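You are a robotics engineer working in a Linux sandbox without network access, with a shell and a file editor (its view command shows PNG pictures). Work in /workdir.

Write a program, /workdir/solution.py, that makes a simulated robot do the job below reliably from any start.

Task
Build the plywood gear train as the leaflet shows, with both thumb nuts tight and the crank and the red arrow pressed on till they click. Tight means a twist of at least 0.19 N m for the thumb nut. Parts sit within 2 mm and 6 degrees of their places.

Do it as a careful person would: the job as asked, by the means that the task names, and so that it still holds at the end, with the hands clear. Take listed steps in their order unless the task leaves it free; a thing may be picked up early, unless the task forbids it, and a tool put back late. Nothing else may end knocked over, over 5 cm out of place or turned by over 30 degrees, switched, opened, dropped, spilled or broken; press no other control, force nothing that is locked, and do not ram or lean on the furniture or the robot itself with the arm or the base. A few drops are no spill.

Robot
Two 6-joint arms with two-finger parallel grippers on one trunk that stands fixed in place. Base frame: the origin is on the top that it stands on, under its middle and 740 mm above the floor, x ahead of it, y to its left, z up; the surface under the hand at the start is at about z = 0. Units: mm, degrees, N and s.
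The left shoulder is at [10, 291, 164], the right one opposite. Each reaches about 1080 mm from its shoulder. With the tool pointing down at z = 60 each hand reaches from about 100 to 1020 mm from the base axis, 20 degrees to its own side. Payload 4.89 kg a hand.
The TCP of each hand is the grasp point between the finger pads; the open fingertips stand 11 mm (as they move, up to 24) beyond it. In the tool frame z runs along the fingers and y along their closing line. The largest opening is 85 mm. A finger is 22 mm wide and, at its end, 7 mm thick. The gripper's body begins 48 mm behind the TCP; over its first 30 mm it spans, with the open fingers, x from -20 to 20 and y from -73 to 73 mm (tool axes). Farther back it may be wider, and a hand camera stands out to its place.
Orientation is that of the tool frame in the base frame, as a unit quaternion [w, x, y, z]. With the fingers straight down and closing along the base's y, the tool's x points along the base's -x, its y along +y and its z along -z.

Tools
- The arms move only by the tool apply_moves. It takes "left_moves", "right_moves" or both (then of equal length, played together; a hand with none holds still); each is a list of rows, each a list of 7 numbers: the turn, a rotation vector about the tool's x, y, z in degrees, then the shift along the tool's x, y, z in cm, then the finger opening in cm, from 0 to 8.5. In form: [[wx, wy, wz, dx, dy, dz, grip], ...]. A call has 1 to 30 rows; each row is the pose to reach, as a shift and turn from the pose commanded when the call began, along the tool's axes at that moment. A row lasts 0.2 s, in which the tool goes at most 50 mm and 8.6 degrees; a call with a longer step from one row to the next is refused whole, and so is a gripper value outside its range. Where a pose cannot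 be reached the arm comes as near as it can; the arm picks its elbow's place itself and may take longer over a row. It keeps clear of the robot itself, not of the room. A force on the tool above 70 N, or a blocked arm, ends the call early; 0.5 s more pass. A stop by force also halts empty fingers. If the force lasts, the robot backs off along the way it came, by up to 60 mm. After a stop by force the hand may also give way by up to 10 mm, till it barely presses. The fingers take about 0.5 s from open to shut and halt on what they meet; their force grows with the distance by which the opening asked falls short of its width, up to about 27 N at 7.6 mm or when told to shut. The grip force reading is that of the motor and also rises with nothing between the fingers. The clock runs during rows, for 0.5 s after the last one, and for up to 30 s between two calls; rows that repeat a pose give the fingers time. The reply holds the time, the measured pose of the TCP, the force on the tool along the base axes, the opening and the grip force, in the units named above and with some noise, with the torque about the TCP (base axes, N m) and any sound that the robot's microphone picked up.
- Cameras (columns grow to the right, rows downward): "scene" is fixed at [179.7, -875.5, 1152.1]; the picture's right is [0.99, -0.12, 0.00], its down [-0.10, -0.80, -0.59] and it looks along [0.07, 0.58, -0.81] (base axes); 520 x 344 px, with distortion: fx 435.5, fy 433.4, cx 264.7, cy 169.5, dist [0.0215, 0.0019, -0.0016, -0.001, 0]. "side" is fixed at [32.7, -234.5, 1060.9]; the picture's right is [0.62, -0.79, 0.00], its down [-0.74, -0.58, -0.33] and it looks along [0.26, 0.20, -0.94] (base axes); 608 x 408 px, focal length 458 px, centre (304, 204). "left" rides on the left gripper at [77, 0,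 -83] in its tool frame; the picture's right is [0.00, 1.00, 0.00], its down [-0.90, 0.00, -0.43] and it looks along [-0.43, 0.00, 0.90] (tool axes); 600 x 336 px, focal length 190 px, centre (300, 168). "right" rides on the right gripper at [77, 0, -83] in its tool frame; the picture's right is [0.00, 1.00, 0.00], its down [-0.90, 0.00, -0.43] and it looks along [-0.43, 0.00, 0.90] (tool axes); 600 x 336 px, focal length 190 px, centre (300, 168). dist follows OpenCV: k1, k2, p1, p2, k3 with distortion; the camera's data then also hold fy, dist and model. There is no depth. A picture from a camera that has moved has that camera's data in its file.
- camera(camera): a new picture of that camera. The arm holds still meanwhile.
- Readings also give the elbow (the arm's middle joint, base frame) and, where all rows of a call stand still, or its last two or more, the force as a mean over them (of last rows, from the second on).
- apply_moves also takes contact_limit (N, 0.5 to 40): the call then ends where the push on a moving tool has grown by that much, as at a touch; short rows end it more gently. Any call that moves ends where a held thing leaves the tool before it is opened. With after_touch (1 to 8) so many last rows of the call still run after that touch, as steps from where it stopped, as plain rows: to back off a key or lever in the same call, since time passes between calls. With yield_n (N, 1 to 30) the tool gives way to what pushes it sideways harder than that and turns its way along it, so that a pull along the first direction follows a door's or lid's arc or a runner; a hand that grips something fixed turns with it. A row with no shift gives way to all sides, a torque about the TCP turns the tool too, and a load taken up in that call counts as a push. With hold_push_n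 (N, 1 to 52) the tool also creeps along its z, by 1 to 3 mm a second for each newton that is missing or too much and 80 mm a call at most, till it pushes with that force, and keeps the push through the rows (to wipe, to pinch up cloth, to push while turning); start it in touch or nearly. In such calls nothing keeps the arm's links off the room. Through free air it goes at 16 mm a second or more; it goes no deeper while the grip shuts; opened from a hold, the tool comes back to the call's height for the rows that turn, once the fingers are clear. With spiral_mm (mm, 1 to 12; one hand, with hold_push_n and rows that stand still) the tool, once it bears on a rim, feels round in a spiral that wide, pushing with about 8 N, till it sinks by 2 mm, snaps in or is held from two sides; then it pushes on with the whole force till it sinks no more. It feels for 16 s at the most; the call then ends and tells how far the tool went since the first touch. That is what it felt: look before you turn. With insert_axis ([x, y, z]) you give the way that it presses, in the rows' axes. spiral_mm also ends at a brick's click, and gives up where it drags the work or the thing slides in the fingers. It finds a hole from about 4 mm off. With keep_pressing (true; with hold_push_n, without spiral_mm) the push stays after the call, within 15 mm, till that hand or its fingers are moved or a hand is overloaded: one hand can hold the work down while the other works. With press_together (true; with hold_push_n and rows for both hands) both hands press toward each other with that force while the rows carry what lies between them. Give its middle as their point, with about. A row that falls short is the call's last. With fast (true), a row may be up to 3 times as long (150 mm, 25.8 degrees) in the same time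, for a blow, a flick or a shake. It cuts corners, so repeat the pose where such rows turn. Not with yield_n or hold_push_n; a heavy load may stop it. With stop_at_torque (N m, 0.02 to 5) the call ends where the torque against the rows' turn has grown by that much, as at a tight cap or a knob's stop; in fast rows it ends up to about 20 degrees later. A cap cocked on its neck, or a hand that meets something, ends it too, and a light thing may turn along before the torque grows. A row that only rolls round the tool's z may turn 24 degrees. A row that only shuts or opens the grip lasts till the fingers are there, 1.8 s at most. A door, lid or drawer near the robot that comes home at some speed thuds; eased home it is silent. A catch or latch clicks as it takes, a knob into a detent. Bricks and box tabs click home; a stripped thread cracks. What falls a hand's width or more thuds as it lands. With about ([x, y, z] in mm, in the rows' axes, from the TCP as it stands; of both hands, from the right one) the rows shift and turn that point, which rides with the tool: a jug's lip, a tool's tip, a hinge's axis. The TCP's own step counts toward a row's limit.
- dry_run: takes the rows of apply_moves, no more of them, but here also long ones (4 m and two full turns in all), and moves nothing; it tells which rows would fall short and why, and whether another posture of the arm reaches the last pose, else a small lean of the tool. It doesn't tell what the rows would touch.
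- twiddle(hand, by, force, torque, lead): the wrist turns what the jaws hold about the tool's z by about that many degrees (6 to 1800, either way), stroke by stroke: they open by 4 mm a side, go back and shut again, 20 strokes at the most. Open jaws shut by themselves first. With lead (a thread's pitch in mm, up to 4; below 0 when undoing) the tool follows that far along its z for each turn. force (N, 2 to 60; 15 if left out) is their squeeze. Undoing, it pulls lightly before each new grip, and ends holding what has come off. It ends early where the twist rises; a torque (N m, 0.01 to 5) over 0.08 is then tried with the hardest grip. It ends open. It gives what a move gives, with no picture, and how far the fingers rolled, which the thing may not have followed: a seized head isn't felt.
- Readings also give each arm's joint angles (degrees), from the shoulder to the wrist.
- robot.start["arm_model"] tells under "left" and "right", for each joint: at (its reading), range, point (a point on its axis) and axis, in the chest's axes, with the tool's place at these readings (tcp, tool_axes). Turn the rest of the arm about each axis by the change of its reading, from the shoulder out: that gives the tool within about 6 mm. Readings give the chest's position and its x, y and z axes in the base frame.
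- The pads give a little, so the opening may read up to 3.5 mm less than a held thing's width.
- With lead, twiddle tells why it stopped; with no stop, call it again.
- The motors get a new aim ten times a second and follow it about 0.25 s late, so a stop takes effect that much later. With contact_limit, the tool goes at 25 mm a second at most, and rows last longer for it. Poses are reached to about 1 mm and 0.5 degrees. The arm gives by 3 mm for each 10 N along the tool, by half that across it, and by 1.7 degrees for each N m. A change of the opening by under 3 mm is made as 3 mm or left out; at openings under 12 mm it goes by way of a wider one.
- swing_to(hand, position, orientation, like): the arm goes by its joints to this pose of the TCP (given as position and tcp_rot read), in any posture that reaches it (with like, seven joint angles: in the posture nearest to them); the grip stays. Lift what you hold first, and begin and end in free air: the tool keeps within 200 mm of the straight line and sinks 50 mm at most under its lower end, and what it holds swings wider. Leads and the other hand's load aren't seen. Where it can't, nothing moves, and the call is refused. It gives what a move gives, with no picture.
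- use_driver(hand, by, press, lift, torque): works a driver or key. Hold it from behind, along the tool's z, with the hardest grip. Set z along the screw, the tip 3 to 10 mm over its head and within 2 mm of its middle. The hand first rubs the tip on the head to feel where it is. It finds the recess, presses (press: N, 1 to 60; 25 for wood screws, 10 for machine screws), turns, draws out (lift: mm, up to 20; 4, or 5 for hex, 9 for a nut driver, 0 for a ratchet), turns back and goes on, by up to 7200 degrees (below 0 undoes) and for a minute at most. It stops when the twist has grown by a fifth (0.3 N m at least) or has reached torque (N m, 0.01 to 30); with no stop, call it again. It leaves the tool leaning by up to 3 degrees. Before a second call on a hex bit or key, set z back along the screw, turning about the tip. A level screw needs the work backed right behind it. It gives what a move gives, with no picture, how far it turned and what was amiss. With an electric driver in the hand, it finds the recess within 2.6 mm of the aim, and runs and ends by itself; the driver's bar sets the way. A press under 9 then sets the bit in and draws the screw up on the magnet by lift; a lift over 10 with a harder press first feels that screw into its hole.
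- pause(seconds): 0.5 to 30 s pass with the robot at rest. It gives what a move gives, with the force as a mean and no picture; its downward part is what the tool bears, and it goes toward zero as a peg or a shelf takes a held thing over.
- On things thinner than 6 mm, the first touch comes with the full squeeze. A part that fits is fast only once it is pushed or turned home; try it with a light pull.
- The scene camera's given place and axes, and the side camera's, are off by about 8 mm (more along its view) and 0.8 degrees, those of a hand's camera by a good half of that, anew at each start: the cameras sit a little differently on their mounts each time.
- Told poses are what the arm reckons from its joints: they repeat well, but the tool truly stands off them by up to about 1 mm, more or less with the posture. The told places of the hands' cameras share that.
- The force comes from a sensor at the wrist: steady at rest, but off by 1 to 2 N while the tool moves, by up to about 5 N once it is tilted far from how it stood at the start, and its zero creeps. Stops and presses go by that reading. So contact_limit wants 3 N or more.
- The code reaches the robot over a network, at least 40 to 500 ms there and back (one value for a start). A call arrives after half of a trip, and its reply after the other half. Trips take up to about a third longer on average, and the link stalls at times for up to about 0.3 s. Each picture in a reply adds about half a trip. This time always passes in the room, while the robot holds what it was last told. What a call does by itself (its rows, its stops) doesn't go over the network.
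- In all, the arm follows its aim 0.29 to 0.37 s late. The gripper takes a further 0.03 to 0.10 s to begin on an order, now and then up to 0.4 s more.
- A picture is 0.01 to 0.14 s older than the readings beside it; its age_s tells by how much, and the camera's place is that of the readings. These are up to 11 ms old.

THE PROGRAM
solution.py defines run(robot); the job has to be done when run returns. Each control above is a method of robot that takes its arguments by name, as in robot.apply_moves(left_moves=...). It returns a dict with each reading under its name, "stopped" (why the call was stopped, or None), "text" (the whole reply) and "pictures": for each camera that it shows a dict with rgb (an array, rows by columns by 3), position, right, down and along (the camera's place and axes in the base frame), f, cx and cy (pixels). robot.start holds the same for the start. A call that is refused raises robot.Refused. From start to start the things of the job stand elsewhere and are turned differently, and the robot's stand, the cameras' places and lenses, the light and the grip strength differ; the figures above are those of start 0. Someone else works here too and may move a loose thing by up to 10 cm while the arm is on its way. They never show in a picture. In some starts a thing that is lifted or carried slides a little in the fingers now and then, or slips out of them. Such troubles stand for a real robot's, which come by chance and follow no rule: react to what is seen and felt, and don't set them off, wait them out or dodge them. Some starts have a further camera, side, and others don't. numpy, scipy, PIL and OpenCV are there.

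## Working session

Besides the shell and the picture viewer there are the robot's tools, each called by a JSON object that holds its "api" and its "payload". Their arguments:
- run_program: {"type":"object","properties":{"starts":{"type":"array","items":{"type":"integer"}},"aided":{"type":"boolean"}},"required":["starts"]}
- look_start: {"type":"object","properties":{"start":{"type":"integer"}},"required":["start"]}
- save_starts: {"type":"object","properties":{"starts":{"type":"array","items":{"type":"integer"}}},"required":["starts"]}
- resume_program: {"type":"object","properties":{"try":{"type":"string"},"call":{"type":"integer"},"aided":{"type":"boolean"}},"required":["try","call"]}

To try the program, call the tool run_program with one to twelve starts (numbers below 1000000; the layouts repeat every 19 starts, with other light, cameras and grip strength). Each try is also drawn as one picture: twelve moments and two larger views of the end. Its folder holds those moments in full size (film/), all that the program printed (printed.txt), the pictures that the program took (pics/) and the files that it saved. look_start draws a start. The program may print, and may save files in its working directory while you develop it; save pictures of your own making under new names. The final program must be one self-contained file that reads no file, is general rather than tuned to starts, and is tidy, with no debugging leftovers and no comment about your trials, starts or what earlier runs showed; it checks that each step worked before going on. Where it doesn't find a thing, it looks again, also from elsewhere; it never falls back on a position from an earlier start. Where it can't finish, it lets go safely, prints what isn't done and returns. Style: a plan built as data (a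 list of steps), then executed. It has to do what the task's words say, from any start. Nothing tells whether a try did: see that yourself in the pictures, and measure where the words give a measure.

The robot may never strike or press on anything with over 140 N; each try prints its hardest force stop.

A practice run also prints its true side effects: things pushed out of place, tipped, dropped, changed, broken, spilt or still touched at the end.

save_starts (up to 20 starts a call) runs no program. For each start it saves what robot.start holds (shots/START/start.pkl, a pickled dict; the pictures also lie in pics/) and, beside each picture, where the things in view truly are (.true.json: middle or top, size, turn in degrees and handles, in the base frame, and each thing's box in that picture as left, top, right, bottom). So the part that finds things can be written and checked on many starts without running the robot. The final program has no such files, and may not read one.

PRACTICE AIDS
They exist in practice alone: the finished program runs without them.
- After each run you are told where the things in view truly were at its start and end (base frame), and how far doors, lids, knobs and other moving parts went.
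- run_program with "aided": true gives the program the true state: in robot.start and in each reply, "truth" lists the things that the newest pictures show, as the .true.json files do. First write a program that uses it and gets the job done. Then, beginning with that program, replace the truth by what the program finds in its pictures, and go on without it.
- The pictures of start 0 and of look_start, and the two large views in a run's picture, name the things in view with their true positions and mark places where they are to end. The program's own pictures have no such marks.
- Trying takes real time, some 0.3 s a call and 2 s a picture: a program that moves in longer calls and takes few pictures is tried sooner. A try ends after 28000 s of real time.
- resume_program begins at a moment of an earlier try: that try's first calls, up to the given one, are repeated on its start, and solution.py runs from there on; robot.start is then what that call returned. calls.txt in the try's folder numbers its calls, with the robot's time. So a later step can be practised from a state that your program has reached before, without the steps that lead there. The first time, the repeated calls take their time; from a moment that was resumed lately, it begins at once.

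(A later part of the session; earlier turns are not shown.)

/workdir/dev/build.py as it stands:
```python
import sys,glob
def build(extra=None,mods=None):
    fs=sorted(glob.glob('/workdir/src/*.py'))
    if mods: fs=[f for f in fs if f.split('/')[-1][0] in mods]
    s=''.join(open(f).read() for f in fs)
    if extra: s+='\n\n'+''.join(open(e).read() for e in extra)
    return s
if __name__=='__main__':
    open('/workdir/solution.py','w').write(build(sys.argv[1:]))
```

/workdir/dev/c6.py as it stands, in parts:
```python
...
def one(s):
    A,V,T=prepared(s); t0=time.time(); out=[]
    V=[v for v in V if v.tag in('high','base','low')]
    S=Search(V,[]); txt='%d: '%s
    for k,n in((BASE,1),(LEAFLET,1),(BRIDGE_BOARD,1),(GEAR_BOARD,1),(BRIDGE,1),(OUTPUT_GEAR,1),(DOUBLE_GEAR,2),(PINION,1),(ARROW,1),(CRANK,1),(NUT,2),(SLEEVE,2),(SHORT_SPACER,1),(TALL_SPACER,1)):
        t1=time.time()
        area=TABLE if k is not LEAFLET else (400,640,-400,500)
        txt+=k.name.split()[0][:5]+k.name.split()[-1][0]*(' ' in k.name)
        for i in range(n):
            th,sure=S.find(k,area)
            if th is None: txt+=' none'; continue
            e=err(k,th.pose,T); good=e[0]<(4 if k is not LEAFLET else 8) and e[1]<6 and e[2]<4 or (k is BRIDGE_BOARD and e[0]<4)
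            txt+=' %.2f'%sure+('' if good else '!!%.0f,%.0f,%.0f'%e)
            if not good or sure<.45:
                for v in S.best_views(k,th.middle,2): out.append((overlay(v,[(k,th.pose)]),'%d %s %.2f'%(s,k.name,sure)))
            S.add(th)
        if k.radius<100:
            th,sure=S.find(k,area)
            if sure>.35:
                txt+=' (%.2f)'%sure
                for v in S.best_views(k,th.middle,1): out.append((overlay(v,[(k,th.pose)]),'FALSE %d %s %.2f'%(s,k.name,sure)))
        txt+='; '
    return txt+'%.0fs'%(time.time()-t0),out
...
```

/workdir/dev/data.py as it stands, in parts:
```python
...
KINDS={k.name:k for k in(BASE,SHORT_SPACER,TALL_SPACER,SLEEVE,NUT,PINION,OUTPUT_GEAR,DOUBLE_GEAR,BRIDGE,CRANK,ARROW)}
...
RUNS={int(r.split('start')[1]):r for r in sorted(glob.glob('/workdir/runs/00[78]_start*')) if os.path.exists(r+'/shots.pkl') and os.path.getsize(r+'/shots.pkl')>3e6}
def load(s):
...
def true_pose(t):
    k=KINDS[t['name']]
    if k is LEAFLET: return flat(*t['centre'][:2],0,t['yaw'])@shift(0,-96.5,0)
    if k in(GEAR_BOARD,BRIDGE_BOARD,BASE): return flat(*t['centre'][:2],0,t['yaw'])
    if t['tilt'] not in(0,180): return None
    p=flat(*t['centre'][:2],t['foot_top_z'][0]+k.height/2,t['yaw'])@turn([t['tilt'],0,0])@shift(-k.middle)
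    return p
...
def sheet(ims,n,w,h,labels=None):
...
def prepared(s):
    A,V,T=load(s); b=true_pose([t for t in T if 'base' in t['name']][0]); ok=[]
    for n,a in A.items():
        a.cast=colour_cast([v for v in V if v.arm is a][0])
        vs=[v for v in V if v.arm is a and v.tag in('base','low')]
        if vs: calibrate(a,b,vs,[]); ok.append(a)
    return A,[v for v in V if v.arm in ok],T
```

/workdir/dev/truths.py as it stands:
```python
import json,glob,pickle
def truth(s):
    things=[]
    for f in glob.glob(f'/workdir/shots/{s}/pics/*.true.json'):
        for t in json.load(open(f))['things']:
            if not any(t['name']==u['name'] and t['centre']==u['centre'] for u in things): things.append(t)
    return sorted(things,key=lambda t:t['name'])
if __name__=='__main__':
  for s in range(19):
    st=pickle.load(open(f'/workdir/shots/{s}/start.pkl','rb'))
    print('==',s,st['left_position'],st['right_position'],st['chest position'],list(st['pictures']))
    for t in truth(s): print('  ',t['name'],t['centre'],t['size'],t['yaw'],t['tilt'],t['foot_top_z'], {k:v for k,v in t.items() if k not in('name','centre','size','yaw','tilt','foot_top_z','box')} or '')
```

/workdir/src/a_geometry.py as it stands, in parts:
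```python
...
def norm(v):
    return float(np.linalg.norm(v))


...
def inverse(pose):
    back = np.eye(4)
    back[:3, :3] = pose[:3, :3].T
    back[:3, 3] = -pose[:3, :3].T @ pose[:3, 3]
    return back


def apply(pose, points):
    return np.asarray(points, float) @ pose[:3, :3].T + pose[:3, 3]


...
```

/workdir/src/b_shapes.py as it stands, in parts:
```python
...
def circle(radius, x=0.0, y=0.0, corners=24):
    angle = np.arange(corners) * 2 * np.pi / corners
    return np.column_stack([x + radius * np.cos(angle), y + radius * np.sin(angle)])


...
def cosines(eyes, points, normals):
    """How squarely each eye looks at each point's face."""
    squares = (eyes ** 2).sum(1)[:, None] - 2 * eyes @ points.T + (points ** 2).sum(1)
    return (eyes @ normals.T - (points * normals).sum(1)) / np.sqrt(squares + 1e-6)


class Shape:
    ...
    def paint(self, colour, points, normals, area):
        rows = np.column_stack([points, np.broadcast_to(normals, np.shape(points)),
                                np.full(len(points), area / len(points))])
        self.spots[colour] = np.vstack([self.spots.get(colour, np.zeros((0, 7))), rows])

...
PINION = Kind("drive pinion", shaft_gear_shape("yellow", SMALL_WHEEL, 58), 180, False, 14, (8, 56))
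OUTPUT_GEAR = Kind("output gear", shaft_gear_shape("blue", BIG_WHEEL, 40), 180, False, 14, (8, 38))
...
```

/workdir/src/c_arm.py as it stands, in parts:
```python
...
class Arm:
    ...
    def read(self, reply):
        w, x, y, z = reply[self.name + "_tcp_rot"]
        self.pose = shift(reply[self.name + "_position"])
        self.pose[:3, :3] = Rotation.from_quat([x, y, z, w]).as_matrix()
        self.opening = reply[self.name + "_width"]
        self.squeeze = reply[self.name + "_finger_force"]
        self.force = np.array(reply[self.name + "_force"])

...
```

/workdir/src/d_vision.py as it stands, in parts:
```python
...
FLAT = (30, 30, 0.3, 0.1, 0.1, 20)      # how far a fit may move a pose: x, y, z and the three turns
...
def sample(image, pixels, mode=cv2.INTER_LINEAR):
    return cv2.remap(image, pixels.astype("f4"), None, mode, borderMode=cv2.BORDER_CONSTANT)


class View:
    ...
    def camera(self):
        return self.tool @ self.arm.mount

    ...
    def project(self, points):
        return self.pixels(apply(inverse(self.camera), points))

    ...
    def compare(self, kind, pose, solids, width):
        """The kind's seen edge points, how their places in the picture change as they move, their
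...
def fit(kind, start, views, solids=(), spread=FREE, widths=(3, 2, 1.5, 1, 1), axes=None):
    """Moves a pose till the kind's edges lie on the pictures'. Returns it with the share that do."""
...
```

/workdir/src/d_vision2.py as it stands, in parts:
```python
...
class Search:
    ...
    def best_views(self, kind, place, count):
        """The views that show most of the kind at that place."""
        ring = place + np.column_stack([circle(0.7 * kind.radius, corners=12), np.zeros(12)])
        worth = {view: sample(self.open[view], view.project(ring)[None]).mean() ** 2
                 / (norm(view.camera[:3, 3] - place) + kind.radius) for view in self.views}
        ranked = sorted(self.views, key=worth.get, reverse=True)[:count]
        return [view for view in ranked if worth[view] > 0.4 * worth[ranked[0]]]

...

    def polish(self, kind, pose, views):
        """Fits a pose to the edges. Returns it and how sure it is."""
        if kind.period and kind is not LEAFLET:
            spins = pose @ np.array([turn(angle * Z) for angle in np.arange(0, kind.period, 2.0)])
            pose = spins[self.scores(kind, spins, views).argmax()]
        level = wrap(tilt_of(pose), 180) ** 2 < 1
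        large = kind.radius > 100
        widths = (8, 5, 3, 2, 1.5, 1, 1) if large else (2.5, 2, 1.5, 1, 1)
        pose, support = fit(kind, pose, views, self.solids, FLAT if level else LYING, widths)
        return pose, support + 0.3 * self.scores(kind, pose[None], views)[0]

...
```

View /workdir/v/leaflet.png

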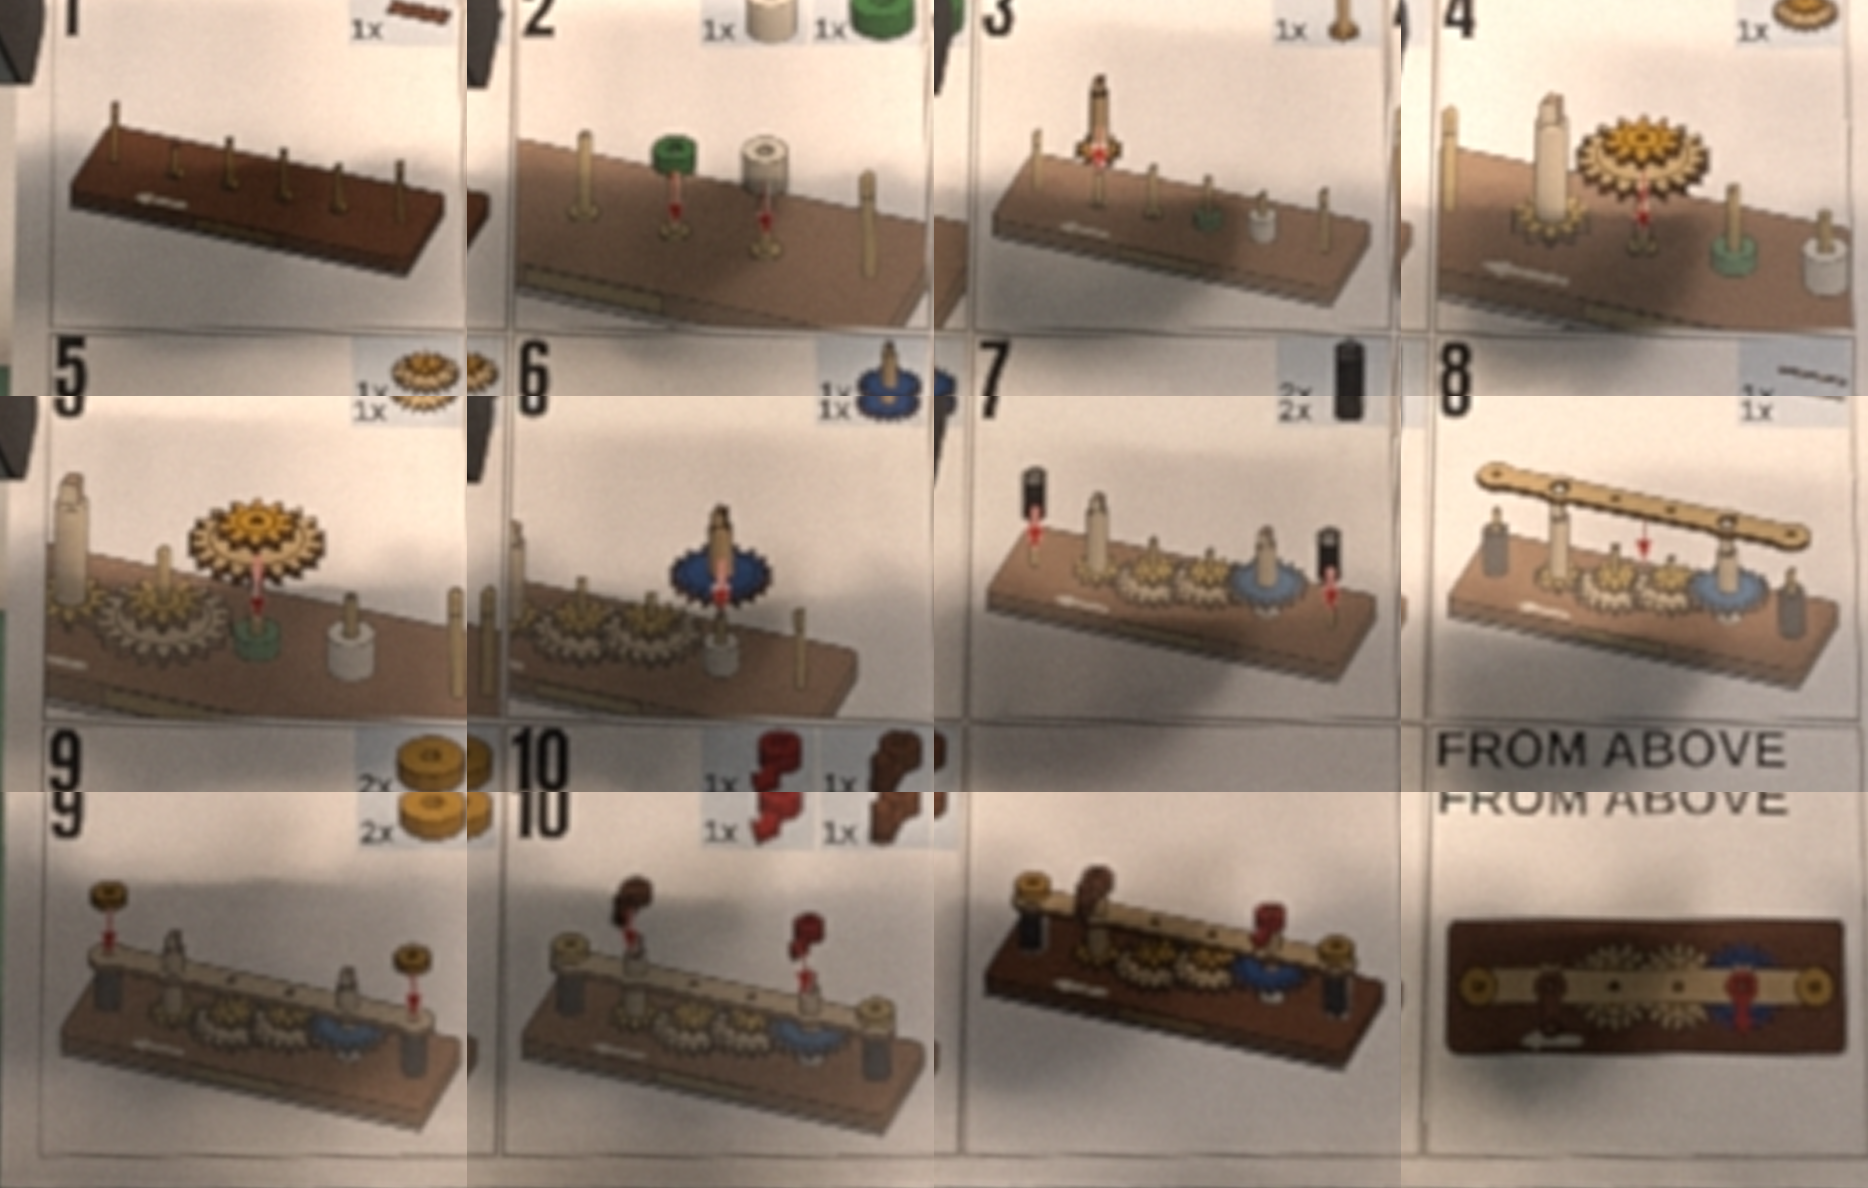

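```bash
cd /workdir && export OMP_NUM_THREADS=1 OPENBLAS_NUM_THREADS=1 && python - <<'E'
import pickle,numpy as np
st=pickle.load(open('shots/0/start.pkl','rb'))
print(st['arm_model']['right']['range'], st['arm_model']['left']['range'])
print([k for k in st])
E
cat dev/c5.py; python - <<'E'
import re
p='/workdir/src/d_vision2.py'
s=open(p).read()
s=s.replace('''    def polish(self, kind, pose, views):''','''    def likeness(self, kind, pose, views):
        """The share of the kind's surface in that pose that is in sight, and how well its colours agree."""
        facing, seen, agreeing = 1e-6, 1e-6, 0
        for view, (colour, spots) in itertools.product(views, kind.shape.spots.items()):
            eye = apply(inverse(pose), view.camera[:3, 3])
            area = np.maximum(cosines(eye[None], spots[:, :3], spots[:, 3:6]), 0) * spots[:, 6]
            pixels = view.project(apply(pose, spots[:, :3]))[None]
            in_sight = area * sample(self.open[view], pixels)
            facing, seen = facing + area.sum(), seen + in_sight.sum()
            agreeing += (in_sight * sample(view.paint(colour), pixels)).sum()
        return seen / facing, agreeing / seen

    def polish(self, kind, pose, views):''')
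open(p,'w').write(s)
p='/workdir/dev/c6.py'
s=open(p).read()
s=s.replace("txt+=' %.2f'%sure+","txt+=' %.2f[%.1f %.2f]'%(sure,*S.likeness(k,th.pose,S.best_views(k,th.middle,3)))+")
s=s.replace("txt+=' (%.2f)'%sure","txt+=' (%.2f[%.1f %.2f])'%(sure,*S.likeness(k,th.pose,S.best_views(k,th.middle,3)))")
open(p,'w').write(s)
E
timeout 550 python dev/c6.py
```

```text
[[-170.0, 170.0], [-95.0, 112.0], [0.0, 0.0], [2.0, 164.0], [-66.0, 273.0], [-170.0, 170.0], [-175.0, 175.0]] [[-170.0, 170.0], [-95.0, 112.0], [0.0, 0.0], [2.0, 164.0], [-66.0, 273.0], [-170.0, 170.0], [-175.0, 175.0]]
['stopped', 'text', 'clock', 'left_position', 'left_tcp_rot', 'left_force', 'left_wrist_torque', 'left_width', 'left_finger_force', 'left_joint angles', 'left_elbow', 'right_position', 'right_tcp_rot', 'right_force', 'right_wrist_torque', 'right_width', 'right_finger_force', 'right_joint angles', 'right_elbow', 'chest position', 'chest axes', 'pictures', 'arm_model']
exec(open('/workdir/dev/data.py').read())
for k in KINDS.values(): print(k.name,k.patch,len(k.shape.edges),len(k.hull))
ims=[];lab=[]
for s,i in((23,7),(25,23),(34,19)):
    A,V,T=prepared(s); v=V[i]; print(A['left'].cast,A['right'].cast)
    ims.append(v.rgb[...,::-1]); lab.append(s)
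    for cs in(('red','yellow','blue'),('brown','green','black'),('wood','brass','white'),('paper','mat','grey')):
        ims.append((np.dstack([v.paint(c) for c in cs])[...,::-1]*255).astype('u1')); lab.append(cs)
    ims.append((np.clip(v.edge_maps.max(0),0,1)*255*(.5+.5*v.open_pixels([]))).astype('u1')); lab.append('')
cv2.imwrite('v/a.png',sheet(ims,3,520,291,lab))
19: base 1.14[0.9 0.93]; leafl 1.08[1.0 0.91]; bridgb 1.12[0.9 0.85]; gearb 1.12[0.9 0.88]; bridgp 0.94[0.9 0.92]; outpug 0.54[1.0 0.82]; doublg 0.83[1.0 0.90] 0.88[1.0 0.91]; drivep 0.61[1.0 0.74]!!1,0,36; arrow 0.76[1.0 0.90]; crank 0.65[1.0 0.71]; thumbn 0.83[1.0 0.94] 0.73[1.0 0.74]; pillas 0.88[1.0 0.88] 0.75[1.0 0.65]; shorts 0.82[1.0 0.98] (0.48[1.0 0.00]); talls 0.75[1.0 0.69]; 36s
20: base 1.11[0.9 0.92]; leafl 1.01[0.9 0.97]; bridgb 1.01[0.8 0.87]; gearb 1.09[1.0 0.90]; bridgp 0.73[0.9 0.79]; outpug 0.40[1.0 0.83]; doublg 0.79[1.0 0.86] 0.75[1.0 0.88]; drivep 0.53[1.0 0.78]; arrow 0.34[1.0 0.06]!!142,0,72; crank 0.50[0.2 0.54] (0.37[0.7 0.10]); thumbn 0.91[1.0 0.97] 0.75[1.0 0.89]; pillas 0.77[0.9 0.95] 0.64[1.0 0.59]; shorts 0.68[1.0 0.98] (0.52[0.4 0.01]); talls 0.74[1.0 0.82]; 39s
22: base 1.16[1.0 0.93]; leafl 1.06[0.9 0.97]; bridgb 1.24[0.9 0.96]; gearb 1.25[1.0 0.90]; bridgp 0.91[0.9 0.70]; outpug 0.52[1.0 0.83]; doublg 0.86[1.0 0.90] 0.91[1.0 0.91]; drivep 0.57[1.0 0.74]; arrow 0.83[1.0 0.91]; crank 0.75[1.0 0.81]; thumbn 0.75[1.0 0.64] 0.83[1.0 0.66] (0.36[1.0 0.00]); pillas 0.89[1.0 0.93] 0.74[1.0 0.52]; shorts 0.85[1.0 0.96]; talls 0.78[1.0 0.62]; 39s
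23: base 1.13[1.0 0.92]; leafl 0.96[1.0 0.96]; bridgb 1.05[0.9 0.88]; gearb 1.03[0.9 0.91]; bridgp 0.85[0.9 0.94]; outpug 0.65[1.0 0.83]!!0,0,80; doublg 0.92[1.0 0.89] 0.91[1.0 0.89]; drivep 0.73[1.0 0.79]; arrow 0.58[1.0 0.80]; crank 0.60[1.0 0.78]; thumbn 0.69[1.0 0.88] 0.77[1.0 0.57]; pillas 0.72[1.0 0.93] 0.67[1.0 0.69]; shorts 0.77[1.0 0.73]; talls 0.74[1.0 0.70]; 40s
24: base 1.09[0.9 0.92]; leafl 1.00[1.0 0.96]; bridgb 1.10[0.9 0.87]; gearb 1.22[1.0 0.94]; bridgp 0.96[0.9 0.98]; outpug 0.64[1.0 0.82]!!0,0,80; doublg 0.79[1.0 0.90] 0.66[1.0 0.87]; drivep 0.58[1.0 0.94]; arrow 0.71[1.0 0.93]; crank 0.55[1.0 0.64] (0.37[0.2 0.02]); thumbn 0.69[1.0 0.87] 0.68[1.0 0.57]; pillas 0.88[1.0 0.96] 0.68[1.0 0.69]; shorts 0.74[1.0 0.98]; talls 0.62[1.0 0.62]; 45s
25: base 0.99[1.0 0.96]; leafl 1.27[0.9 0.97]; bridgb 1.04[0.9 0.75]; gearb 1.01[1.0 0.90]; bridgp 0.77[0.9 0.56]; outpug 0.40[1.0 0.83]; doublg 0.68[1.0 0.92] 0.70[1.0 0.90]; drivep 0.58[1.0 0.94]; arrow 0.77[0.9 0.88]; crank 0.68[1.0 0.70]; thumbn 0.78[1.0 0.92] 0.62[1.0 0.78]; pillas 0.93[1.0 0.87] 0.64[1.0 0.68]; shorts 0.54[1.0 0.78]; talls 0.68[1.0 0.72]; 37s
26: base 1.18[1.0 0.94]; leafl 0.96[0.8 0.97]; bridgb 1.05[0.7 0.71]; gearb 1.08[0.9 0.91]; bridgp 0.69[0.7 0.77]; outpug 0.38[1.0 0.80]; doublg 0.90[1.0 0.87] 0.75[1.0 0.71]; drivep 0.57[1.0 0.72]; arrow 0.75[1.0 0.92]; crank 0.69[1.0 0.84]; thumbn 0.66[1.0 0.72] 0.37[0.8 0.29]!!88,52,0 (0.42[0.8 0.30]); pillas 0.94[1.0 0.92] 0.64[0.9 0.64]; shorts 0.59[1.0 0.94]; talls 0.67[1.0 0.65] (0.38[0.8 0.86]); 42s
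28: base 1.14[1.0 0.96]; leafl 0.97[0.9 0.98]; bridgb 1.30[0.9 0.96]; gearb 1.19[1.0 0.92]; bridgp 1.06[0.9 0.88]; outpug 0.43[1.0 0.82]; doublg 0.70[1.0 0.89] 0.68[1.0 0.91]; drivep 0.49[1.0 0.74]; arrow 0.85[1.0 0.95]; crank 0.71[1.0 0.84]; thumbn 0.90[1.0 0.77] 0.83[1.0 0.81]; pillas 1.04[1.0 0.93] 0.81[1.0 0.49]; shorts 0.65[1.0 0.77]; talls 0.63[1.0 0.65]; 39s
30: base 1.13[1.0 0.93]; leafl 1.00[1.0 0.97]; bridgb 1.15[0.9 0.94]; gearb 1.10[0.9 0.94]; bridgp 0.89[1.0 1.00]; outpug 0.37[1.0 0.83]; doublg 0.81[1.0 0.92] 0.63[1.0 0.84]; drivep 0.54[1.0 0.74]; arrow 0.65[1.0 0.88] (0.39[1.0 0.13]); crank 0.65[1.0 0.80]; thumbn 0.78[1.0 0.93] 0.84[1.0 0.93]; pillas 0.73[1.0 0.93] 0.65[1.0 0.59] (0.38[0.3 0.13]); shorts 0.79[1.0 0.96] (0.42[1.0 0.00]); talls 0.69[1.0 0.69]; 42s
31: base 1.21[1.0 0.94]; leafl 0.89[1.0 0.95]; bridgb 1.23[0.9 0.96]; gearb 1.09[1.0 0.96]!!634,0,7; bridgp 0.95[0.9 0.91]; outpug 0.25[1.0 0.73]!!10,9,81; doublg 0.60[1.0 0.84] 0.48[1.0 0.84]!!7,17,59; drivep 0.62[1.0 0.83]!!2,1,72; arrow 0.72[1.0 0.90] (0.46[1.0 0.12]); crank 0.70[1.0 0.75]; thumbn 0.75[1.0 0.78] 0.46[1.0 0.68]; pillas 0.90[1.0 0.91] 0.64[1.0 0.65] (0.39[1.0 0.22]); shorts 0.76[1.0 0.92] (0.37[0.1 0.23]); talls 0.30[1.0 0.93]!!162,52,0; 45s
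34: base 1.25[1.0 0.96]; leafl 1.04[0.9 0.96]; bridgb 1.06[0.9 0.97]; gearb 1.41[1.0 0.89]; bridgp 0.91[0.9 0.91]; outpug 0.68[1.0 0.81]; doublg 0.94[1.0 0.87] 0.88[1.0 0.86]; drivep 0.78[1.0 0.95]; arrow 0.74[1.0 0.88] (0.35[1.0 0.10]); crank 0.64[1.0 0.77]; thumbn 0.77[1.0 0.75] 0.43[1.0 0.83]!!1,6,0 (0.39[0.7 0.11]); pillas 0.85[1.0 0.89] 0.65[1.0 0.50]; shorts 0.96[1.0 0.93] (0.59[0.4 0.02]); talls 0.84[1.0 0.63]; 43s
```

```bash
cd /workdir && export OMP_NUM_THREADS=1 OPENBLAS_NUM_THREADS=1 && cat > dev/c7.py <<'E'
exec(open('/workdir/dev/data.py').read())
ims=[];lab=[]
for s in sorted(RUNS):
    A,V,T=prepared(s)
    for t in T:
        k=KINDS[t['name']]
        if k not in(PINION,OUTPUT_GEAR) or t['tilt']!=0: continue
        vs=[v for v in V if v.tag==t['name']]
        if not vs: continue
        p,sup=fit(k,true_pose(t),vs,[],FLAT)
        top=apply(p,(0,0,k.height-3)); v=vs[0]
        u=v.project(top[None])[0]
        M=np.array([[8,0,120-8*u[0]],[0,8,120-8*u[1]]],float)
        im=cv2.warpAffine(v.rgb[...,::-1].copy(),M,(240,240),flags=cv2.INTER_CUBIC)
        im=cv2.normalize(im,None,0,255,cv2.NORM_MINMAX); im2=im.copy()
        pts,_,off,tr=v.compare(k,p,[],1)
        for q in v.project(pts): cv2.circle(im2,tuple(np.round(M@[*q,1]).astype(int).tolist()),1,(255,0,255),-1)
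        ims+=[im,im2]; lab+=['%d %s %.0f'%(s,k.name,norm(top-v.camera[:3,3])),'']
cv2.imwrite('v/a.png',sheet(ims,8,220,220,lab))
E
python dev/c7.py
```

```text
(no output)
```

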